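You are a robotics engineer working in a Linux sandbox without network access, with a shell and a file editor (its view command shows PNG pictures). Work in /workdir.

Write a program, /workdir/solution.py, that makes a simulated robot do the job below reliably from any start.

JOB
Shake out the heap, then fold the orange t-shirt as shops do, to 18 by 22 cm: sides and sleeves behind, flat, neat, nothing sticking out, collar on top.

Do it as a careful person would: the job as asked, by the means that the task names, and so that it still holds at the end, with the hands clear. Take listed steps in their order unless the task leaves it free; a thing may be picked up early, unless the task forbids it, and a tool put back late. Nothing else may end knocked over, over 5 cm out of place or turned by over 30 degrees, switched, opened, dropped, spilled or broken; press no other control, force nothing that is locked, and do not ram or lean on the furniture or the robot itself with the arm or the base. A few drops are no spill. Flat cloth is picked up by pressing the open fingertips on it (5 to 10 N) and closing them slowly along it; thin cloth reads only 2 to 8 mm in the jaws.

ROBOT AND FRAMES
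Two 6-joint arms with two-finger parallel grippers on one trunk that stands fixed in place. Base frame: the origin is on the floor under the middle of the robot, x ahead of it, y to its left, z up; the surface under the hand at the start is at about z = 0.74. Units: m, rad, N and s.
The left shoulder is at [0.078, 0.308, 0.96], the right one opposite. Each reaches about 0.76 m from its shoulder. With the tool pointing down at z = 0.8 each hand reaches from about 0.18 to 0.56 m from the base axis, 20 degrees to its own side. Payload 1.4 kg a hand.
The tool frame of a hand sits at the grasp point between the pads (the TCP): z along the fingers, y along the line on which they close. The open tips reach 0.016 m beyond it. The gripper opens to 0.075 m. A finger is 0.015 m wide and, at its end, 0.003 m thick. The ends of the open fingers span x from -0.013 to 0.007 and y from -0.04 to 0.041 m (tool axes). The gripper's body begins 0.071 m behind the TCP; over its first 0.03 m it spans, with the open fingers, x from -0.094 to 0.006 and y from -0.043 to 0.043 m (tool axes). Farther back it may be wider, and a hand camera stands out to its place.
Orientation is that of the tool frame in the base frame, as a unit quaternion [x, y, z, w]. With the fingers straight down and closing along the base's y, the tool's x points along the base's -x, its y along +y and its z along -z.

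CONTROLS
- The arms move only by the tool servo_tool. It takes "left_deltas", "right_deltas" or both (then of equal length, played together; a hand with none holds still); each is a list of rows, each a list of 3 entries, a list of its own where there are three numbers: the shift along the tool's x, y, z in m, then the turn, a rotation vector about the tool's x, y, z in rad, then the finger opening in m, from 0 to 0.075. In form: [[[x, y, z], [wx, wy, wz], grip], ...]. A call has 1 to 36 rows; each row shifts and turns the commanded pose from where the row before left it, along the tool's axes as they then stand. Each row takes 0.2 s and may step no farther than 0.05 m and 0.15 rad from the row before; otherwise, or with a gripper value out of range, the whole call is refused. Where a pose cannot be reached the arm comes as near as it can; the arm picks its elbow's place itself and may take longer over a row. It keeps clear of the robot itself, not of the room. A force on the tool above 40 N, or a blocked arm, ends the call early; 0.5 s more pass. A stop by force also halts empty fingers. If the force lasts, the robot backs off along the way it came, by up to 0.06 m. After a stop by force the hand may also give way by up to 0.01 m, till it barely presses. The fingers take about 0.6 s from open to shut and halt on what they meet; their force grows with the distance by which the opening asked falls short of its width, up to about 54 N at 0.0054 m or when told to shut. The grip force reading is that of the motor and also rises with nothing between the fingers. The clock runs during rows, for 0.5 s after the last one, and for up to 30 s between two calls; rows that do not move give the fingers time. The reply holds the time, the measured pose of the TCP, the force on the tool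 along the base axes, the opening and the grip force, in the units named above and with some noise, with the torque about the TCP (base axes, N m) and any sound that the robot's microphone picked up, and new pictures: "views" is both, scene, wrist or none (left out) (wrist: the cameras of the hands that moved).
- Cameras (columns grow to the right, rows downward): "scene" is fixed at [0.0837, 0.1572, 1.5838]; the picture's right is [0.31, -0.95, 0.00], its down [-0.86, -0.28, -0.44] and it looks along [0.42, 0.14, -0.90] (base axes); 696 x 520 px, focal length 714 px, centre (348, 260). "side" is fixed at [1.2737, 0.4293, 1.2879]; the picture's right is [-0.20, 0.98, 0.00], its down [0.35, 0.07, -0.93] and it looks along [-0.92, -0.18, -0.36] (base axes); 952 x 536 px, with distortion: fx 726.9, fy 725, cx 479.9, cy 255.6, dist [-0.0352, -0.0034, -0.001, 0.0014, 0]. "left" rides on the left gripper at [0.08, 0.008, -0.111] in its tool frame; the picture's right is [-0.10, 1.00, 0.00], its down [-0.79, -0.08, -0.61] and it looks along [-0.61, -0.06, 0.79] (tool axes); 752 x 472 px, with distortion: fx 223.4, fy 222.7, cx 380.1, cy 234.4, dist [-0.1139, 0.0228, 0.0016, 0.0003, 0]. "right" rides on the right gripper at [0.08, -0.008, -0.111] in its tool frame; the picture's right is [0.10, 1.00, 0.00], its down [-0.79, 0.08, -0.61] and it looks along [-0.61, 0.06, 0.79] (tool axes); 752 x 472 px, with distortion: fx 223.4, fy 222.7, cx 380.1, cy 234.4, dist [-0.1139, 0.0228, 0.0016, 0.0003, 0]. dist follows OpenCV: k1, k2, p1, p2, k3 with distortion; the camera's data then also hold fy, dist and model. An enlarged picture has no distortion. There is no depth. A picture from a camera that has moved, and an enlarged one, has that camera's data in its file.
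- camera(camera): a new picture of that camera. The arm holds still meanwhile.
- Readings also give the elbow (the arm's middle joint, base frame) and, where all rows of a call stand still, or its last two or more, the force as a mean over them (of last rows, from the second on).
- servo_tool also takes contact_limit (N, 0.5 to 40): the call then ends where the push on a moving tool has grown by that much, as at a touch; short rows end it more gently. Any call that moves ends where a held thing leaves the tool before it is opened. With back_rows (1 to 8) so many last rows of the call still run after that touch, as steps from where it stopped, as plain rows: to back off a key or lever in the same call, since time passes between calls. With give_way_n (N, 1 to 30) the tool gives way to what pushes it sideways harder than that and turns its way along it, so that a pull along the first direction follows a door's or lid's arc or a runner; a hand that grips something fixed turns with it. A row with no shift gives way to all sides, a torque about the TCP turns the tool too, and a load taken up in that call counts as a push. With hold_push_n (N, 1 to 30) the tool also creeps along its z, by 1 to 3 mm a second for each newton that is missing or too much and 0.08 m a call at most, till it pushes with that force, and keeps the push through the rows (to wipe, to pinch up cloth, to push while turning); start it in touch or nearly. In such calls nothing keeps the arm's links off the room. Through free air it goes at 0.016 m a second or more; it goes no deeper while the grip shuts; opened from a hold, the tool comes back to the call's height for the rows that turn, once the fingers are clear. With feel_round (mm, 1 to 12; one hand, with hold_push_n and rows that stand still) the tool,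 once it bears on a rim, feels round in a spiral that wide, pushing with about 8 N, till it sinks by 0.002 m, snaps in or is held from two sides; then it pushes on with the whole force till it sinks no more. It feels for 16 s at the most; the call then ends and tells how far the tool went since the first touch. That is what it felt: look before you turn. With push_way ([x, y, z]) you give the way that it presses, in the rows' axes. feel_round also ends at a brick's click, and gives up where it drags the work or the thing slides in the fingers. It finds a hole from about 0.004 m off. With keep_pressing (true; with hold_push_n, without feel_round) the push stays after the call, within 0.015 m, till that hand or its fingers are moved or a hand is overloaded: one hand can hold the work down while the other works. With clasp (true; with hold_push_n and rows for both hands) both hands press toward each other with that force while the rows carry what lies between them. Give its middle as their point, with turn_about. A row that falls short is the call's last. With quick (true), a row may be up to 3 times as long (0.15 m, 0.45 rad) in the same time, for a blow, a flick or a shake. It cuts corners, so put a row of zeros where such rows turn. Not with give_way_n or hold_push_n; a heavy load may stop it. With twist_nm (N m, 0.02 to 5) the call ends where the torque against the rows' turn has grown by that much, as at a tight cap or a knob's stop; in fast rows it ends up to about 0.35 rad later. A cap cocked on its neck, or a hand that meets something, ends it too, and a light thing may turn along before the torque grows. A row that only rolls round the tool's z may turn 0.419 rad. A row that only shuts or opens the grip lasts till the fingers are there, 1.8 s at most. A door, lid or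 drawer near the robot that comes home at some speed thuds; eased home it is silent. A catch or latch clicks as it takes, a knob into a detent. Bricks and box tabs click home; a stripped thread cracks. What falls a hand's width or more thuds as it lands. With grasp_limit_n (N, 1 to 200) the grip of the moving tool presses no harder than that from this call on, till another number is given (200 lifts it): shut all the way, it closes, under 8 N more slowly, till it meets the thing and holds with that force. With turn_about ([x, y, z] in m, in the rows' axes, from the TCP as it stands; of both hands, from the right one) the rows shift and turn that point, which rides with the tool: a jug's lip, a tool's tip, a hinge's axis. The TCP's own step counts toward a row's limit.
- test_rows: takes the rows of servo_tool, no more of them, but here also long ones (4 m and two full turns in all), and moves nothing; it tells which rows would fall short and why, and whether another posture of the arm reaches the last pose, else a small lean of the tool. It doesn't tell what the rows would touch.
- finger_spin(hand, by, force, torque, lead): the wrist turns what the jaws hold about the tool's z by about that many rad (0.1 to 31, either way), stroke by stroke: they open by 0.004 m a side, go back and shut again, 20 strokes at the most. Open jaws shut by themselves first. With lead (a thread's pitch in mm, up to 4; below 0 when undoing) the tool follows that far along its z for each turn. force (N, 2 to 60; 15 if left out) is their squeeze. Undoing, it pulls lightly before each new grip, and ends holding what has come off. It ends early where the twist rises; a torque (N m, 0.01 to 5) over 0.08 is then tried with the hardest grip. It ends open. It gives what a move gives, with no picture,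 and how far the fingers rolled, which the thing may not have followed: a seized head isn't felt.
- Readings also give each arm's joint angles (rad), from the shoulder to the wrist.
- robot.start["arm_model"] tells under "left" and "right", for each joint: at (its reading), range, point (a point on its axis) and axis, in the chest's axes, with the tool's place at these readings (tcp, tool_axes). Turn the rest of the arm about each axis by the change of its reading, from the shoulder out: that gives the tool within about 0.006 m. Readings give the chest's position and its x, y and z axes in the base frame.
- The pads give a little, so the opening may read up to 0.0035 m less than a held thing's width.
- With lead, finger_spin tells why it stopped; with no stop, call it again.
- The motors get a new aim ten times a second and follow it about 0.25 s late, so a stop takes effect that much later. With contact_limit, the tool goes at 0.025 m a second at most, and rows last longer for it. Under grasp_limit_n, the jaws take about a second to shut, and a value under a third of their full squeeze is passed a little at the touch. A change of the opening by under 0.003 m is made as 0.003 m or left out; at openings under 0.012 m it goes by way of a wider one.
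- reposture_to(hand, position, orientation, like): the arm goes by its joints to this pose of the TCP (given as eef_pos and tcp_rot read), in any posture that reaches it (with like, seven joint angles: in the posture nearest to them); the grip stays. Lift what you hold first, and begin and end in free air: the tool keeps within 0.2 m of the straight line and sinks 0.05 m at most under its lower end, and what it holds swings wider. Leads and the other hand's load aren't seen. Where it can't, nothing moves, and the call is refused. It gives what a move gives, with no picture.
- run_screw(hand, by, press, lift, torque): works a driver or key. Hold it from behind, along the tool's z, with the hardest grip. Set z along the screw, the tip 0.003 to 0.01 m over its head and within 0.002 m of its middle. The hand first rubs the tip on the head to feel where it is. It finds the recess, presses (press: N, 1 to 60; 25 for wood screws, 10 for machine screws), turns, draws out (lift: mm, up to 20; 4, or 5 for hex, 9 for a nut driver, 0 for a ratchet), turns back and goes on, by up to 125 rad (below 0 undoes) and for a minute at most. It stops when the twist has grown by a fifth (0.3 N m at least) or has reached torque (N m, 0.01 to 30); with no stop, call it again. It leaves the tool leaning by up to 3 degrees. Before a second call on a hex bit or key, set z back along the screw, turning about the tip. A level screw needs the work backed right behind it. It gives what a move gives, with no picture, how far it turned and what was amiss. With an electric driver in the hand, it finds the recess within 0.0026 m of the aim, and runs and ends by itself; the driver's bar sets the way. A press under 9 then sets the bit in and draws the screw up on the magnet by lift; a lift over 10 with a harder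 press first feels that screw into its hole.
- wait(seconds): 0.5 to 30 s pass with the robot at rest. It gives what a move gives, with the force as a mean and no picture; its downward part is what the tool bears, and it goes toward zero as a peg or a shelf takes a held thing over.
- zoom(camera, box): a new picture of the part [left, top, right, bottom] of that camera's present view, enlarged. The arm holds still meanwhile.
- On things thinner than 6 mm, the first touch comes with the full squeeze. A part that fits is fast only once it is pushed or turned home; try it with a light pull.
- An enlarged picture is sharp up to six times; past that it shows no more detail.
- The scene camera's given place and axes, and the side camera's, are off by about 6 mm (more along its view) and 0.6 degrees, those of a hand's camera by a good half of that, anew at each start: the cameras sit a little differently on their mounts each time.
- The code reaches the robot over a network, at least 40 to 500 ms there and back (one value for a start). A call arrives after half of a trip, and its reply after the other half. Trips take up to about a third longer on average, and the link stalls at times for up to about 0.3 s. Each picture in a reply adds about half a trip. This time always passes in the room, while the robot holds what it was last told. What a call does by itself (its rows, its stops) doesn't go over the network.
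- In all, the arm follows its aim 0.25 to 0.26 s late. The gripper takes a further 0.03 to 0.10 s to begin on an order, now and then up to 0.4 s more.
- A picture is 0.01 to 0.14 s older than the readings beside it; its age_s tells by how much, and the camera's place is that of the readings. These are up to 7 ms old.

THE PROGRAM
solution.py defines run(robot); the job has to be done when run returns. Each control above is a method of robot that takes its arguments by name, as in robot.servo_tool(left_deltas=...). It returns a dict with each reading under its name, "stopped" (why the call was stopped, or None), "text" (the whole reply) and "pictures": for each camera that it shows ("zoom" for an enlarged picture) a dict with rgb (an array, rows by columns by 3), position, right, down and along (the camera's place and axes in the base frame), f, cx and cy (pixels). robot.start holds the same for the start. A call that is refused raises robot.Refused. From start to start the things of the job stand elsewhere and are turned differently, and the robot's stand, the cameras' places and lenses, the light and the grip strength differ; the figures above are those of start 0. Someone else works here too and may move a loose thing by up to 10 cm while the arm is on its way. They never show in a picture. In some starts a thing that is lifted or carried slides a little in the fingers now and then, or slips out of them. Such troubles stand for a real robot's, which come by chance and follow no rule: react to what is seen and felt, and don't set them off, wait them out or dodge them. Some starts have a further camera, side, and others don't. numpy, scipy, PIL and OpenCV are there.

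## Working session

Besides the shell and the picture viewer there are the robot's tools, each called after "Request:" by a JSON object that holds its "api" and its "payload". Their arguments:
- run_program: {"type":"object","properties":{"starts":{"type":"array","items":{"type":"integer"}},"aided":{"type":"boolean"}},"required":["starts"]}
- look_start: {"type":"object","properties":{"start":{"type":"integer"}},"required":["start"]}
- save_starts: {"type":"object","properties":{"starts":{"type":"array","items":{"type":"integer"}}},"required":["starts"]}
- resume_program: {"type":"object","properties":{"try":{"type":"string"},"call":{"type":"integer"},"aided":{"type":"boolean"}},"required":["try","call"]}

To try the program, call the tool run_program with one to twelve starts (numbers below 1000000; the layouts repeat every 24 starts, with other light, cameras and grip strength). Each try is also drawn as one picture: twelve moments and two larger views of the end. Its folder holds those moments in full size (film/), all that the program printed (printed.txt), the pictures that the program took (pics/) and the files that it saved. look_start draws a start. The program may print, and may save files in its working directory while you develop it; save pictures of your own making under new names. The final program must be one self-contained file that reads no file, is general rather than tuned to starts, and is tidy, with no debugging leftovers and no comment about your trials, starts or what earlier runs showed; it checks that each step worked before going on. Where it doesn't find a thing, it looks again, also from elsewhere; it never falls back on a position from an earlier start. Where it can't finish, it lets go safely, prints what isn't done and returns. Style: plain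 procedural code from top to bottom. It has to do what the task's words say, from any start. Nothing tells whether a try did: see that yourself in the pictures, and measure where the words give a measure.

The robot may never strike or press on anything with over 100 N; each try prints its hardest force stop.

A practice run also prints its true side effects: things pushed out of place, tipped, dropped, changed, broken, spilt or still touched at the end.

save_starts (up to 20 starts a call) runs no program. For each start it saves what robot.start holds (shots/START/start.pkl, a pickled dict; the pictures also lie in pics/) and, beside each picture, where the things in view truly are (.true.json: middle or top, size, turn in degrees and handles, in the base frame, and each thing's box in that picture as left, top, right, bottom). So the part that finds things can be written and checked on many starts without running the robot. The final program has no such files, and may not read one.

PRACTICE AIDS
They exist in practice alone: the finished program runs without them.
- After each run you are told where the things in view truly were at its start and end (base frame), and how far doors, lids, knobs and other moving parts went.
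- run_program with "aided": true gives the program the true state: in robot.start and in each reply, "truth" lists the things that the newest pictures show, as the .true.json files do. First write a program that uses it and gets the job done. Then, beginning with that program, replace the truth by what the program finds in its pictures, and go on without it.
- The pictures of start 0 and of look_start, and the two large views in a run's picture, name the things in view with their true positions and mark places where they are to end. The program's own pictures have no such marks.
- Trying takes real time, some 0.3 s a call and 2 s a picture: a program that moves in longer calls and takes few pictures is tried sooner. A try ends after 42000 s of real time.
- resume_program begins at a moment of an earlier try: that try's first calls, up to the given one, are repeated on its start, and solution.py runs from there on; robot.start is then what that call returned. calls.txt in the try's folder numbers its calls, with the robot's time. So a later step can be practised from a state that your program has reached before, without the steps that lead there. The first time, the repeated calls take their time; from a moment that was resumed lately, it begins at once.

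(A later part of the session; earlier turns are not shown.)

```bash
cd /workdir/dev && cat job.py
```

```text
# ---------------------------------------------------------------- finding the shirt

OVERVIEW = {"left": headed("left", (0.3, 0.44, 1.15), 0.25, 0.0), "right": headed("right", (0.33, -0.08, 1.08), 2.0, 0.0)}
SIDE_VIEW = {"left": headed("left", (0.33, 0.45, 1.0), -1.0, 0.0), "right": headed("right", (0.3, -0.12, 0.98), 0.7, 0.0)}
MIDDLE_VIEW = {"left": headed("left", (0.42, 0.33, 1.1), 0.0), "right": headed("right", (0.4, -0.1, 1.06), 0.3)}
PARKED = headed("right", (0.28, -0.27, 1.0), 1.5)


def survey(robot):
    """Charts the table from several places, and gives the shirt's outline."""
    take_readings(robot.start)
    for hand in HANDS:
        aim[hand], droop[hand], shift[hand] = measured(hand) + (0.075,), np.zeros(3), np.zeros(3)
    views = [new_view(hand, robot.start["pictures"][hand]) for hand in HANDS]
    for poses, cameras in ((SIDE_VIEW, "wrist"), (OVERVIEW, "both")):
        views += [new_view(*shot) for shot in move(robot, poses, views=cameras).items()]
    chart_table(views)
    snap(views, shirt_mask(views)); note('survey', [int(v['agreed']) for v in views], cast); pickle.dump(table, open('table.pkl', 'wb'))
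    return shirt_mask(views)


def look(robot, poses, height=0.002):
    """Brings hands to where they see well, and gives the shirt's outline."""
    rise = {hand: to(at(aim[hand][0], max(aim[hand][0][2], 0.88))) for hand in poses}
    views = views_of(move(robot, rise, poses, poses, views="both", **BRISK))
    mask = shirt_mask(views, height)
    snap(views, mask, truth(), '.look'); note(DEV['stage'], 'look', [int(v.get('agreed', 0)) for v in views], 'area', mask.sum() * CELL ** 2, told())
    return mask


def find_shirt(robot):
    """The shirt's outline, looked for from one place after another."""
    for poses in (OVERVIEW, MIDDLE_VIEW, SIDE_VIEW):
        mask = look(robot, poses)
        if mask.sum() * CELL ** 2 > 0.015:
            return mask
    raise Setback("the shirt is not to be seen on the table")


def shows_print(view, region):
    """Whether a view shows the yellow or the blue of the print on the shirt's chest, within a region of the grid."""
    tints, light = tints_of(cv2.GaussianBlur(from_above(view), (0, 0), 0.7))
    magenta, warmth = cv2.split(tints - view["table_tint"])
    cloth = (warmth > 0.3) & (magenta > 0.03) & (magenta < 0.8) & (light > 3.3) & table["top"] & region
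    if cloth.sum() < 100:
        return False
    amid = shaped(shaped(cloth, cv2.MORPH_OPEN, 0.002), cv2.MORPH_CLOSE, 0.04) & (light > np.median(light[cloth]) - 0.35)
    yellow = shaped(amid & (warmth > 0.4) & (magenta < 0.12), cv2.MORPH_OPEN, 0.004)
    blue = shaped(amid & (warmth < 0.05) & (magenta > 0.42), cv2.MORPH_OPEN, 0.002)
    note('  print', view['camera'], yellow.sum(), blue.sum())
    return yellow.sum() + blue.sum() > 40


# ---------------------------------------------------------------- shaking out

def shake_heap(robot, mask):
    """Grabs the heap, shakes it and trails it over the table, so that a corner comes to lie on its left."""
    stage('heap')
    centre = GRID[mask].mean(0)
    move(robot, {"left": headed("left", at(centre, 0.93), 0, 0.075), "right": PARKED}, **BRISK)
    move(robot, {"left": to(at(centre, 0.8))}, {"left": to(opening=0.0)}, **SQUEEZE)
    note('heap', centre, reading['left_width'])
    move(robot, {"left": above("left", 0.2)}, {"left": headed("left", (0.33, 0.45, 1.22), 0.3)})
    shake(robot, ["left"])
    move(robot, {"left": to((0.33, 0.5, 1.1))}, {"left": headed("left", (0.32, 0.12, 0.8), -0.5)})
    let_go(robot, ["left"])


def take_ends(robot, mask, way):
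    """The left hand shakes the shirt by a corner and trails it over the table; the right takes the trailing end."""
    stage('tail1')
    pinch(robot, {"left": grip(*tip_of(mask, way), -0.3)})
    move(robot, {"left": above("left", 0.15), "right": PARKED}, {"left": headed("left", (0.34, 0.1, 1.34), -1.0)})
    shake(robot, ["left"])
    stage('tail2')
    move(robot, {"left": to((0.34, 0.03, 1.29))}, {"left": headed("left", (0.33, 0.47, 0.86), -1.0)})
    mask = look(robot, {"right": headed("right", (0.33, -0.03, 0.98), 1.57)})
    check_hold(["left"])
    hand, points = aim["left"][0][:2], GRID[mask]
    end = farthest(mask, np.array([0, -1.0]))
    end = points[np.argmax(np.linalg.norm(points - hand, axis=1))]
    pinch(robot, {"right": grip(*tip_of(mask, unit(end - hand)), 1.0)})


def pair(x, y, z, width, slope=0.0):
    """Aims for both hands, side by side and facing each other."""
    return {"left": headed("left", (x, y + width / 2, z + slope), -1.3),
            "right": headed("right", (x, y - width / 2, z), 1.3)}


def shake_spread(robot, poses):
    """Lifts the shirt between both hands, draws it taut and shakes it; gives the hands' distance."""
    move(robot, {hand: above(hand, 0.13) for hand in HANDS}, poses)
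    width = stretch(robot)
    shake(robot, HANDS)
    return width


def change_hold(robot, mask, ways):
    """Hands let go and take the corners that lie farthest in these directions."""
    lying = mask & (GRID[..., 0] < 0.4)
    grips = {hand: grip(*tip_of(lying, unit(np.array(way))), -0.9 if hand == "left" else 0.9) for hand, way in ways.items()}
    let_go(robot, list(grips))
    pinch(robot, grips, 0.032)


def better_hold(robot):
    """Lays the lower part of the hanging shirt down, tells from its shape how the shirt is held, and moves one
    hand on; gives whether the hands should now hold a sleeve and the hem's corner under it."""
    stage('pair')
    y = 0.05
    width = shake_spread(robot, pair(0.32, y, 1.2, np.clip(span(), 0.26, 0.44)))
    views = views_of(move(robot, pair(0.26, y, 1.15, width), pair(0.27, y, 1.07, width), pair(0.47, y, 0.87, width),
                          views="both"))
    check_hold(HANDS)
    mask = shirt_mask(views)
    left, right = (farthest(mask, np.array([-1, side])) for side in (0.6, -0.6))
    deepest = farthest(mask, np.array([-1.0, 0]))
    on_left = (left + right)[1] / 2 + (right - left)[0] > y
    snap(views, mask, truth(), '.look'); note('pair', held_names(), width, left, right, 'len', np.linalg.norm(left - right), deepest, on_left, told())
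    if width < 0.36:  # by neighbouring corners
        ways, by_side = {"left": (-0.5, 1)}, False
    elif deepest[0] > 0.325:  # by the hem and the neck, which hangs narrow
        ways, by_side = {"right" if deepest[1] > y else "left": (-1, 0)}, False
    elif np.linalg.norm(left - right) > 0.26 and max(left[0], right[0]) < 0.315:  # by both sleeves: the hem lies down
        ways, by_side = {"right": (-1, 0.8)}, True
    elif on_left:  # by the hem on the left and a sleeve: the other sleeve lies down
        ways, by_side = {"left": (-1, 0.6)}, False
    else:  # by the hem on the right and a sleeve
        ways, by_side = {"left": (-1, -0.6)}, True
    note('  ->', ways, by_side)
    change_hold(robot, mask, ways)
    return by_side


def take_other_side(robot, width):
    """Lays down the lower part of the shirt that hangs by one side, and takes its other side."""
    stage('toggle')
    ways = []
    for left_x, right_x, z in ((0.22, 0.24, 1.22), (0.24, 0.25, 1.15), (0.37, 0.3, 1.02), (0.54, 0.44, 0.87)):
        apart = np.sqrt(width ** 2 - (left_x - right_x) ** 2)
        ways.append({"left": headed("left", (left_x, 0.1 + apart, z + 0.015), -1.0),
                     "right": headed("right", (right_x, 0.1, z), 1.3)})
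    views = views_of(move(robot, *ways, views="both"))
    snap(views, shirt_mask(views), truth(), '.look'); note('toggle', told())
    change_hold(robot, shirt_mask(views), {"left": (-1, 0.5), "right": (-1, -1)})


def hold_by_side(robot):
    """Changes holds till the shirt hangs by a sleeve and the hem's corner under it, its print facing the robot."""
    by_side = False
    for _ in range(8):
        if by_side:
            stage('side')
            width = shake_spread(robot, pair(0.42, 0.31, 1.22, 0.27, 0.04))
            by_side = 0.28 < width < 0.41
            note('side', held_names(), width)
        if not by_side:
            by_side = better_hold(robot)
            continue
        picture = move(robot, pair(0.47, 0.33, 1.22, width - 0.005, 0.04), views="wrist")["left"]
        snap([new_view('left', picture)], None, truth(), '.hang'); note('hang', held_names())
        if shows_print(new_view("left", picture), GRID[..., 0] > 0.35):
            return width
        take_other_side(robot, width - 0.005)
    raise Setback("the shirt doesn't come to hang by its side")


# ---------------------------------------------------------------- folding
# A frame is the middle of the hem and the shirt's axes: u across it, away from the robot, and v toward the collar.

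HALF_WIDTH = 0.09
SHIRT_LENGTH = 0.44
HEM_CORNER, SLEEVE_TIP, SHOULDER = np.array([0.15, 0]), np.array([0.24, 0.322]), np.array([HALF_WIDTH, 0.417])
NEAR = np.array([-1, 1])
SHOULDER_OUT, HEM_OUT = np.array([0.85, 0.53]), np.array([0.71, -0.71])


def frame_at(origin, angle):
    return np.array(origin, float), np.array([direction(angle - np.pi / 2), direction(angle)])


def placed(frame, points):
    return frame[0] + np.asarray(points) @ frame[1]


def local(frame, points):
    return (points - frame[0]) @ frame[1].T


def lay_place(x):
    """The frame, with the hem's middle this far out, in which the open shirt has room and is best reached."""
    room = CELL * (distance_transform_edt(table["free"]) - distance_transform_edt(~table["free"]))
    rim = [HEM_CORNER, (0.1, 0), (0.15, 0.06), (0.2, 0.13), (0.26, 0.2), SLEEVE_TIP, (0, SHIRT_LENGTH), NEAR * SHOULDER]

    def cost(frame):
        hem, sleeve = placed(frame, [(-0.1, 0.015), SLEEVE_TIP])
        faults = np.r_[0.03 - room[cells(placed(frame, rim))], np.linalg.norm(hem - ARM_BASE["right"]) - 0.58,
                       np.linalg.norm(sleeve - ARM_BASE["left"]) - 0.58]
        return np.sum(np.maximum(faults, 0)) + 0.1 * abs(frame[0][1] - 0.2) + 0.03 * abs(frame[1][1, 0])

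    frame = min((frame_at((x, y), angle) for y in np.arange(0.17, 0.3, 0.01) for angle in np.arange(1.48, 1.76, 0.03)),
                key=cost)
    note('place', frame[0], np.degrees(angle_of(frame[1][1])), cost(frame))
    return frame


def lay(robot, frame, holds, width, headings, lean=0.0, slide=0.0, left_stop=0.0):
    """Lays the hanging shirt face down, far sleeve first; holds are the points of it that the hands have."""
    way, ways = direction(lean), []
    for line in np.linspace(way @ SLEEVE_TIP + 0.03, min(way @ hold for hold in holds.values()), 9):
        spots = {}
        for hand, lowest, limit in (("left", left_stop, 0.45), ("right", 0.0, 0.26)):
            hanging = max(line - way @ holds[hand], lowest)
            spot = placed(frame, holds[hand] + way * min(hanging * (1 + slide), limit))
            spots[hand] = at(spot, TABLE + FINGERTIP + 0.01 + hanging)
        reach = spots["right"][:2] - ARM_BASE["right"]
        spots["right"][:2] = ARM_BASE["right"] + unit(reach) * min(np.linalg.norm(reach), 0.71)
        apart = spots["left"] - spots["right"]
        spots["left"] = spots["right"] + unit(apart) * min(np.linalg.norm(apart), width)
        spots["left"][2] = max(spots["left"][2], TABLE + FINGERTIP + 0.01 + left_stop)
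        ways.append({hand: headed(hand, spots[hand], headings[hand]) for hand in HANDS})
    move(robot, ways[0], *ways, step=0.04)
    check_hold(HANDS)


def folded_over(frame, point, line, shortening=0.0):
    """Where a point comes to lie when the shirt is folded along the line at this u."""
    u, v = local(frame, point)
    return placed(frame, (2 * line - u, v - shortening))


def lay_and_fold_near_side(robot, width):
    """Lays the shirt open, and takes the near side over it by its sleeve; gives the frame that it should lie in."""
    stage('lay')
    frame = lay_place(0.37)
    holds = {"left": NEAR * (SLEEVE_TIP - (0.025, 0)), "right": NEAR * HEM_CORNER + 0.018}
    lay(robot, frame, holds, width, {"left": -0.6, "right": 1.4}, P['lean'], left_stop=0.05)
    snap(views_of(move(robot, {h: to() for h in HANDS}, views='both')), None, truth(), '.laid'); note('laid', told())
    sleeve = placed(frame, holds["left"])
    held = {"left": (sleeve + 0.02 * frame[1][0], aim["left"][1])}
    targets = {"left": folded_over(frame, sleeve, -0.095, 0.02)}
    if P['hem']:
        hem = placed(frame, holds["right"] + (0.008, 0))
        held["right"], targets["right"] = (hem, stances_for({'right': (hem, frame[1][0], 1.4, 0.0)})['right']), folded_over(frame, hem, -0.085)
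    else:
        let_go(robot, ["right"], 0.08)
    carry_over(robot, held, targets)
    return frame


def edge_at(mask, frame, side, level):
    """The outline's near (side -1) or far (side 1) edge at this v."""
    points = local(frame, GRID[mask])
    across = points[abs(points[:, 1] - level) < 0.015, 0]
    if len(across) < 30:
        raise Setback("the shirt doesn't lie as it should")
    return placed(frame, (side * np.percentile(side * across, 99), level))


def corner_of(mask, frame, expected, outward):
    return farthest(mask, outward @ frame[1], placed(frame, expected), 0.11)


def frame_by_fold(mask, frame):
    """The frame in which the near fold and the hem lie where they should."""
    hem = corner_of(mask, frame, (-HALF_WIDTH, 0), NEAR * HEM_OUT)
    low, high = (edge_at(mask, frame, -1, local(frame, hem)[1] + level) for level in (0.06, 0.36))
    frame = frame_at(low, angle_of(high - low))
    points = local(frame, GRID[mask])
    bottom = np.percentile(points[abs(points[:, 0] - HALF_WIDTH) < 0.05, 1], 0.5)
    return placed(frame, (HALF_WIDTH, bottom)), frame[1]


def lies_flat(mask, frame):
    """Whether the outline is that of a flat shirt with its near side folded in."""
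    hem = local(frame, corner_of(mask, frame, HEM_CORNER, HEM_OUT))
    sleeve = local(frame, corner_of(mask, frame, SLEEVE_TIP, np.array([1, 0.15])))
    armpit = local(frame, edge_at(mask, frame, 1, 0.19))
    top = local(frame, farthest(mask, frame[1][1]))
    note('  flat?', frame[0], round(np.degrees(angle_of(frame[1][1]))), 'hem', hem, 'sleeve', sleeve, 'armpit', armpit, 'top', top, 'area', mask.sum() * CELL ** 2); profile(mask, frame)
    return (abs(hem[1]) < 0.025 and abs(hem[0] - HEM_CORNER[0]) < 0.04 and abs(sleeve[1] - SLEEVE_TIP[1]) < 0.045 and
            abs(sleeve[0] - SLEEVE_TIP[0]) < 0.035 and sleeve[0] - armpit[0] > 0.06 and top[1] > SHIRT_LENGTH - 0.02)


def shake_flat(robot, mask, frame):
    """Takes the near fold by both ends, shakes the shirt and lays it anew; gives the frame that it should lie in."""
    stage('relay')
    across, along = frame[1]
    grips = {"left": grip(corner_of(mask, frame, NEAR * SHOULDER, NEAR * SHOULDER_OUT), NEAR * SHOULDER_OUT @ frame[1],
                          1.4, across, -0.014 * along, 0.04),
             "right": grip(corner_of(mask, frame, (-HALF_WIDTH, 0), NEAR * HEM_OUT), NEAR * HEM_OUT @ frame[1],
                           1.4, across, 0.016 * along, 0.04)}
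    pinch(robot, grips, 0.028, 0.01, 0.006)
    poses = {"left": headed("left", (0.4, 0.18 + span(), 1.11), 1.4), "right": headed("right", (0.4, 0.18, 1.12), 1.4)}
    width = shake_spread(robot, poses) - 0.006
    frame = lay_place(0.335)
    holds = {"left": np.array([-0.07, width]), "right": np.array([-0.07, 0.0])}
    lay(robot, frame, holds, width, {"left": 1.45, "right": 1.45}, slide=0.08)
    note('relaid', width, [(h, measured(h)[0]) for h in HANDS])
    let_go(robot, HANDS)
    return frame


def flatten(robot, frame):
    """Shakes the shirt till it lies flat with its near side folded in; gives its outline and frame."""
    for shakes in range(4):
        stage('near')
        mask = look(robot, OVERVIEW, 0.004)
        frame = frame_by_fold(mask, frame)
        if lies_flat(mask, frame) and shakes:
            return mask, frame
        if shakes == 2: return mask, frame  #dev
        if shakes < 3:
            frame = shake_flat(robot, mask, frame)
    raise Setback("the shirt doesn't come to lie flat")


def fold_far_side(robot, mask, frame):
    """Takes the far side over by its sleeve."""
    stage('far')
    across, along = frame[1]
    outward = unit(across + 0.15 * along)
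    tip = corner_of(mask, frame, SLEEVE_TIP, np.array([1, 0.15]))
    held = pinch(robot, {"left": grip(tip, outward, 1.0, -across, search=0.04)}, 0.028, -0.002)
    carry_over(robot, held, {"left": folded_over(frame, held["left"][0], HALF_WIDTH - 0.008, P['shorten'])})


def strip_frame(mask, frame):
    """The frame of the shirt with both sides folded in, and its length."""
    levels = local(frame, GRID[mask])[:, 1]
    low, high = ((edge_at(mask, frame, -1, level) + edge_at(mask, frame, 1, level)) / 2
                 for level in (levels.min() + 0.07, levels.max() - 0.08))
    frame = frame_at(low, angle_of(high - low))
    points = local(frame, GRID[mask])
    bottom, top = np.percentile(points[abs(points[:, 0]) < 0.07, 1], [0.8, 99.9])
    profile(mask, (placed(frame, (0, bottom)), frame[1])); note('strip', placed(frame, (0, bottom)), round(np.degrees(angle_of(frame[1][1]))), top - bottom)
    return (placed(frame, (0, bottom)), frame[1]), top - bottom


def draw_to_middle(robot, mask, frame):
    """Draws the strip by its hem to where both hands reach its shoulders."""
    stage('drag')
    along = frame[1][1]
    points = local(frame, GRID[mask])
    hem = placed(frame, (0, np.percentile(points[abs(points[:, 0]) < 0.015, 1], 0.3)))
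    move(robot, {"right": headed("right", (0.22, -0.45, 1.02), 0.5)}, **BRISK)
    start, orientation = pinch(robot, {"left": grip(hem, -along, 0.0, search=0)}, 0.03, 0.0)["left"]
    goal = np.array([0.325, -0.135])
    arrival = stances_for({"left": (goal, along, 0.0, 0.0)})["left"]
    move(robot, {"left": tips_at("left", start - 0.025 * along, 0.014, orientation)},
         {"left": tips_at("left", goal, 0.016, arrival)}, {"left": tips_at("left", goal - 0.005 * along, 0.01, arrival)},
         step=0.035)
    check_hold(["left"])
    let_go(robot, ["left"])


def fold_in_half(robot, mask, frame, length):
    """Takes both shoulders over to the hem, so that the chest and the collar come to lie on top."""
    stage('half')
    across, along = frame[1]
    grips = {}
    for hand, side, heading in (("left", 1, -1.3), ("right", -1, 1.3)):
        outward = SHOULDER_OUT * (side, 1)
        grips[hand] = grip(corner_of(mask, frame, SHOULDER * (side, 1), outward), outward @ frame[1], heading,
                           -unit(side * across + 0.3 * along), -P['aside'] * along, 0.03, 0.55)
    held = pinch(robot, grips, 0.028, 0.008, 0.006)
    targets = {hand: placed(frame, local(frame, held[hand][0]) * (1, -1) + (0.01 * side, length))
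               for hand, side in (("left", 1), ("right", -1))}
    carry_over(robot, held, targets, P['landing'], P['arch'])


def fold(robot, width):
    """Folds the shirt that hangs by its side."""
    mask, frame = flatten(robot, lay_and_fold_near_side(robot, width))
    fold_far_side(robot, mask, frame)
    mask = look(robot, {"left": OVERVIEW["left"]}, 0.008)
    frame, length = strip_frame(mask, frame)
    draw_to_middle(robot, mask, frame)
    mask = look(robot, MIDDLE_VIEW, 0.008)
    fold_in_half(robot, mask, *strip_frame(mask, frame))
    stage('end')
    mask = look(robot, MIDDLE_VIEW, 0.015)
    size = np.array(cv2.minAreaRect(np.argwhere(mask).astype(np.float32))[1]) * CELL; note('END', size, mask.sum() * CELL ** 2 / size.prod(), told())


def run(robot):
    robot = Logged(robot); n = startno()  #dev
    P.update(hem=n % 3 == 2, lean=(0.25, 0.45)[n % 2], shorten=(0.005, 0.02)[n // 2 % 2], aside=(0.012, 0.004)[n // 6 % 2], landing=(0.03, 0.055)[n // 3 % 2], arch=(0.17, 0.28)[n // 2 % 2]); note(P)  #dev
    stage('survey')
    mask = survey(robot)
    for attempt in range(4):
        try:
            if attempt == 0:
                shake_heap(robot, mask)
            take_ends(robot, find_shirt(robot), direction(np.pi / 2 - 0.6 * max(attempt - 1, 0)))
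            fold(robot, hold_by_side(robot))
            return
        except Setback as setback:
            note('SETBACK', setback); stage('setback')
            let_go(robot, HANDS)
            if reading['t'] > 190: look(robot, OVERVIEW); return  #dev
```

```bash
cd /workdir/dev && cat devlog.py; echo ------; cat mock.py; echo -----; cat snaps.py; echo ----; cat cl.py
```

```text
# ---- development only
import os, pickle, time
np.set_printoptions(precision=3, suppress=True, linewidth=200)
DEV = {'n': 0, 'stage': ''}
def note(*a):
    a = [round(float(x), 4) if isinstance(x, (float, np.floating)) else x for x in a]
    with open('log.txt', 'a') as f: print(f"[{DEV['n']} t{reading.get('t',0)}]", *a, file=f)
def stage(name):
    DEV['stage'] = name
    if 'mock' in DEV: DEV['mock'].stage(name)
def startno():
    return int(os.getcwd().split('start')[-1].split('_')[0])
def tryno():
    return int(os.getcwd().split('/')[-1].split('_')[0])
class Logged:
    def __init__(s, robot):
        s.robot = robot; s.start = robot.start; s.Refused = robot.Refused
        pickle.dump(robot.start, open('start.pkl', 'wb'))
    def __getattr__(s, name):
        def call(**kw):
            t = time.time(); r = getattr(s.robot, name)(**kw); DEV['n'] += 1
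            lean = dict(r, pictures={c: {k: v for k, v in p.items() if k != 'rgb'} for c, p in r.get('pictures', {}).items()})
            if 'truth' in r:
                lean['truth'] = [x for x in r['truth'] if 'shirt' in x['name']]
                if lean['truth']: DEV['truth'] = lean['truth'][0]
            with open('calls.pkl', 'ab') as f: pickle.dump((DEV['n'], name, kw, lean, time.time() - t), f)
            if r.get('t', 0) > DEV.get('cap', 330): note('CAP'); raise SystemExit
            if r.get('stopped'): note('STOPPED', r['stopped'])
            if 'out of reach' in r.get('text', ''): note('SHORT', r['text'][r['text'].index('out of reach') - 11:][:220].split('\n')[0])
            return r
        return call
def snap(views, mask=None, marks=(), tag=''):
    lean = [dict(v, rgb=cv2.imencode('.jpg', v['rgb'], [1, 95])[1]) for v in views]
    with open('views.pkl', 'ab') as f:
        pickle.dump(dict(n=DEV['n'], tag=DEV['stage'] + tag, views=lean, mask=None if mask is None else np.packbits(mask), marks=np.array(marks), truth=DEV.get('truth'),
                         aim=dict(aim), hands={h: measured(h) for h in aim}, state=(dict(droop), dict(cast), dict(shift))), f)
def truth():
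    t = DEV.get('truth'); return np.array(t['own_corners'] + [t['neck']]) if t else np.zeros((5, 3))
def told():
    t = DEV.get('truth'); return f"open {t['lies_open']} top {t['top_z']} {truth().ravel()}" if t else ''
def held_names():
    d = np.array([np.linalg.norm(truth() - measured(h)[0], axis=1) for h in HANDS]); return [(int(x.argmin()), round(float(x.min()), 3)) for x in d]
def profile(mask, frame):
    points = local(frame, GRID[mask]); ends = np.percentile(points[:, 1], [0.2, 99.8])
    rows = [np.percentile(points[abs(points[:, 1] - v) < 0.008, 0], [0.5, 99.5]) for v in np.linspace(ends[0] + 0.02, ends[1] - 0.05, 7)]
    note('  profile', ends, np.array(rows).T.ravel())
P = {}
------
import sys,os,pickle,shutil,numpy as np,cv2,time
from scipy.spatial.transform import Rotation as Rot
sys.path.insert(0,'/workdir/dev'); import lib0
S=pickle.load(open('/workdir/shots/0/start.pkl','rb'))
rng=np.random.default_rng(0)
tex=cv2.GaussianBlur(rng.normal(size=(1500,1800)).astype(np.float32),(0,0),2.5); tex/=tex.std()
GROUND=np.clip(np.array([125,155,140])*(1+0.03*tex[...,None]),0,255).astype(np.uint8)
def gp(p): return np.round((np.array(p)[...,::-1]+[0.6,0.3])*1000).astype(np.int32)
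XB,YB,YE=map(float,os.environ.get('BASIN','0.49,0.15,0.8').split(','))
cv2.fillPoly(GROUND,[gp([[XB,YB],[XB+.24,YB],[XB+.24,YB-.31],[XB,YB-.31]])],(240,240,240))
GROUND[:400]=60; GROUND[:,int((YE+0.6)*1000):]=60
half=np.array([[0.15,0],[0.15,0.275],[0.18,0.25],[0.24,0.322],[0.053,0.44],[0.0,0.425]])
OUT=np.vstack([half,half[-2::-1]*[-1,1]])
class Mock:
    class Refused(Exception): pass
    def __init__(s,G):
        s.G=G; s.pose={h:[np.array(S[h+'_eef_pos']),Rot.from_quat(S[h+'_tcp_rot']).as_matrix(),0.075] for h in ('left','right')}; s.t=0; s.rays={}; s.sides=0; s.poses=[]
        s.frame=None; s.stage('survey'); s.start=s.reply(['left','right','scene'])
    def show(s,poly): s.im=GROUND.copy(); cv2.fillPoly(s.im,[gp(poly)],(220,120,70))
    def stage(s,name):
        s.name=name
        if name=='survey': s.show([[.3,.3],[.45,.28],[.46,.42],[.3,.43]])
        if name=='heap': s.show([[.33,.0],[.4,.2],[.33,.35],[.26,.2]])
        if name=='tail2': s.show([[.33,.24],[.4,.1],[.31,-.2],[.26,.1]])
        if name=='pair': s.show([[.26,.21],[.43,.21],[.43,-.09],[.26,-.09]])
        if name=='side': s.sides+=1
        if name=='toggle': s.show([[.22,.36],[.5,.42],[.43,.1],[.28,.1],[.3,.27]])
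        if name=='lay':
            s.frame=s.G['lay_place'](); o=OUT.copy(); o[3:5,1]-=0.05
            if s.G['P'].get('flatten')=='relay': o[o[:,1]>0.2,0]=np.maximum(o[o[:,1]>0.2,0],-0.09); o[7:9]=[[-.09,.41],[-.09,.3]]
            s.show(s.G['placed'](s.frame,o))
        if name=='smooth': s.show(s.G['placed'](s.frame,OUT))
        s.later={'near':np.clip(OUT,[-.09,0],[.09 if s.G['P'].get('flatten')!='relay' else 1,1]),'farsleeve':np.where(OUT[:,1:]>0.2,np.minimum(OUT,[.09,1]),OUT),'farhem':np.minimum(OUT,[.09,1])}.get(name)
        if s.later is not None and s.G['P'].get('flatten')=='relay': s.later=np.maximum(s.later,[-.09,0])
        if name=='drag': s.later=np.clip(OUT,[-.09,0],[.09,1]); s.frame=s.G['frame_at']((0.34,-0.17),np.pi/2)
    def pic(s,c):
        d=dict(S['pictures'][c]); H,W=d['rgb'].shape[:2]; A=np.array([d[k] for k in ('right','down','along')]).T; C=np.array(d['position'])
        if c!='scene':
            R0=Rot.from_quat(S[c+'_tcp_rot']).as_matrix(); T=s.pose[c][1]@R0.T; A=T@A; C=s.pose[c][0]+T@(C-S[c+'_eef_pos'])
        if c not in s.rays:
            uv=np.stack(np.meshgrid(np.arange(W),np.arange(H)),-1).reshape(-1,1,2)+0.5
            K=np.array([[d['f'],0,d['cx']],[0,d.get('fy',d['f']),d['cy']],[0,0,1]])
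            xy=cv2.undistortPointsIter(uv,K,np.array(d.get('dist',np.zeros(5)),float),None,None,(1,30,0)).reshape(H,W,2); s.rays[c]=np.dstack([xy,np.ones((H,W))])
        v=s.rays[c]@A.T; k=(0.74-C[2])/np.minimum(v[...,2],-1e-3); g=C[:2]+v[...,:2]*k[...,None]
        d['rgb']=cv2.remap(s.im,((g[...,::-1]+[0.6,0.3])*1000).astype(np.float32),None,cv2.INTER_LINEAR)
        d['position']=C; d['right'],d['down'],d['along']=A.T; return d
    def reply(s,cams):
        if 'scene' in cams and getattr(s,'later',None) is not None: s.show(s.G['placed'](s.frame,s.later))
        r={'t':round(s.t,1),'stopped':None,'text':'','pictures':{c:s.pic(c) for c in cams}}
        for h,(p,R,g) in s.pose.items():
            r.update({h+'_eef_pos':list(p),h+'_tcp_rot':Rot.from_matrix(R).as_quat(),h+'_width':max(g,0.004),h+'_finger_force':50.,h+'_ft_force':[0,0,0]})
        l,rr=np.array(r['left_eef_pos']),np.array(r['right_eef_pos']); d=l-rr; L=np.linalg.norm(d); taut={'side':0.31,'pair':0.47,'relay':0.39}.get(s.name,9)
        if L>taut and l[2]>1: r['left_eef_pos']=l-d/L*min(L-taut,0.02)
        c=np.zeros((5,3))
        if s.name=='pair': c[:4]=[[.26,.21,.74],[.26,-.09,.74],rr,l]
        if s.name=='side': c[[3,0] if s.sides==1 else [2,1]]=l,rr
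        if s.name=='toggle': c[[2,1]]=[.22,.36,.74],[.28,.1,.74]
        r['truth']=[dict(name='shirt',own_corners=c[:4].tolist(),neck=c[4].tolist(),lies_open=0.9,top_z=0.75)]
        return r
    def servo_tool(s,views='none',quick=False,**kw):
        hands=[h for h in s.pose if h+'_deltas' in kw]; assert len({len(kw[h+'_deltas']) for h in hands})==1
        rows=kw[hands[0]+'_deltas']; assert 1<=len(rows)<=36
        for k in range(len(rows)):
            for h in hands:
                d,w,g=kw[h+'_deltas'][k]
                assert np.linalg.norm(d)<=0.05*(1+2*quick) and np.linalg.norm(w)<=0.15*(1+2*quick) and 0<=g<=0.075,(d,w,g)
                p,R,_=s.pose[h]; s.pose[h]=[p+R@d,R@Rot.from_rotvec(w).as_matrix(),g]
                m,q=lib0.ik(h,*s.pose[h][:2]); hull=s.pose[h][0]+s.G['HULL']@s.pose[h][1].T
                if m<0: print('UNREACHABLE',s.name,round(s.t,1),h,s.pose[h][0],round(m,2),q)
                if np.all(hull<[0.15,0.45,0.87],1).any() or hull[:,2].min()<0.745: print('HULL',s.name,round(s.t,1),h,s.pose[h][0],hull[:,2].min())
            H=[s.pose[h][0]+np.vstack([s.G['HULL'],[0,0,0]])@s.pose[h][1].T for h in s.pose]; gap=np.linalg.norm(H[0][:,None]-H[1],axis=2).min()
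            if gap<0.045: print('CLOSE',s.name,round(s.t,1),round(gap,3))
        s.poses.append((s.name,{h:list(p) for h,p in s.pose.items()}))
        s.t+=0.2*len(rows)+0.7
        return s.reply({'none':[],'wrist':hands,'both':hands+['scene'],'scene':['scene']}[views])
    def camera(s,camera): return {'pictures':{camera:s.pic(camera)}}
    def wait(s,seconds): s.t+=seconds; return s.reply([])
if __name__=='__main__':
  for n in sys.argv[1:]:
    d=f'/tmp/000_start{n}'; shutil.rmtree(d,ignore_errors=True); os.makedirs(d); os.chdir(d)
    G={}; exec(compile(open('/workdir/solution.py').read(),'/workdir/solution.py','exec'),G); m=Mock(G); G['DEV']['mock']=m; G['run'](m); print(n,'time',m.t); os.system('grep SETBACK log.txt')
    pickle.dump(m.poses,open('poses.pkl','wb'))
-----
"""usage: snaps.py out cols scale runglob tagregex [box x0 x1 y0 y1]"""
import sys,glob,re,pickle,cv2,numpy as np,core
from cl import load
from vis import sheet
def records(run):
    R=load(run+'/views.pkl')
    for r in R: r['run']=run
    return R
def views(r): return [dict(v,rgb=cv2.imdecode(v['rgb'],1)) for v in r['views']]
def mask(r): return None if r['mask'] is None else np.unpackbits(r['mask'])[:400*660].reshape(400,660)>0
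def draw(r,box=(0.1,0.76,-0.3,0.78),res=0.002,m=None,marks=None,text=''):
    X,Y=np.meshgrid(np.arange(box[1],box[0],-res),np.arange(box[3],box[2],-res),indexing='ij'); P=np.dstack([X,Y,X*0+0.744]); num=0; den=1e-9
    for v in views(r):
        im=cv2.remap(v['rgb'],core.project(v,P).astype(np.float32),None,cv2.INTER_LINEAR)
        t,l=core.tints_of(cv2.GaussianBlur(im,(0,0),0.7)); t=t-v['table_tint']; good=((abs(t[...,0])<0.15)&(abs(t[...,1])<0.3)|(t[...,1]>0.55))&(l>3.3)
        h=v['position'][2]-0.74; px=(np.sum((P[...,:2]-v['position'][:2])**2,-1)+h*h)/h/v['f']
        w=(good+0.002*(im.sum(2)>0))*(0.002/px)**4*(0.5 if v['camera']=='scene' else 1); num=num+im*w[...,None]; den=den+w[...,None]
    im=np.ascontiguousarray((num/den).astype(np.uint8)); pix=lambda p:np.round(np.stack([box[3]-p[...,1],box[1]-p[...,0]],-1)/res).astype(np.int32)
    m=mask(r) if m is None else m
    if m is not None:
        for c in cv2.findContours(m.astype(np.uint8),cv2.RETR_LIST,cv2.CHAIN_APPROX_NONE)[0]: cv2.polylines(im,[pix(core.GRID[c[:,0,1],c[:,0,0]])],True,(255,255,255),1)
    for k,p in enumerate(r['marks'] if marks is None else marks): cv2.circle(im,tuple(map(int,pix(np.array(p[:2])))),3,[(0,0,255),(255,0,255),(0,255,255),(255,255,0),(0,0,0),(255,255,255)][k%6],-1)
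    o=f" o{r['truth']['lies_open']} z{r['truth']['top_z']}" if r['truth'] else ''
    cv2.putText(im,f"{r['run'].split('start')[1]} {r['n']} {r['tag']}{o} {text}",(3,16),0,0.55,(255,255,0),2); return im
if __name__=='__main__':
    box=tuple(map(float,sys.argv[6:10])) or (0.1,0.76,-0.3,0.78); ims=[]
    for run in sorted(glob.glob(sys.argv[4] if sys.argv[4][0]=='/' else '/workdir/runs/'+sys.argv[4])):
        ims+=[draw(r,box,0.002/float(sys.argv[3])) for r in records(run) if re.search(sys.argv[5],r['tag'])]
    sheet(ims,int(sys.argv[2]),sys.argv[1],1)
----
import sys,pickle,numpy as np
np.set_printoptions(precision=3,suppress=True,linewidth=200)
def load(f):
    out=[]
    with open(f,'rb') as h:
        while True:
            try: out.append(pickle.load(h))
            except EOFError: return out
if __name__=='__main__':
    C=load(f'/workdir/runs/{sys.argv[1]}/calls.pkl')
    for n,name,kw,r,dt in C:
        if int(sys.argv[2])<=n<=int(sys.argv[3]):
            print(n,name,{k:(len(v) if isinstance(v,list) else v) for k,v in kw.items()},'t',r.get('t'),'real',round(dt))
            if len(sys.argv)>4: print('   ',r['text'][:int(sys.argv[4])].replace('\n',' | '))
            for h in ('left','right'):
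                if h+'_deltas' in kw: print('    ',h,np.array(r[h+'_eef_pos']),r[h+'_width'],r[h+'_finger_force'],r[h+'_ft_force'])
```

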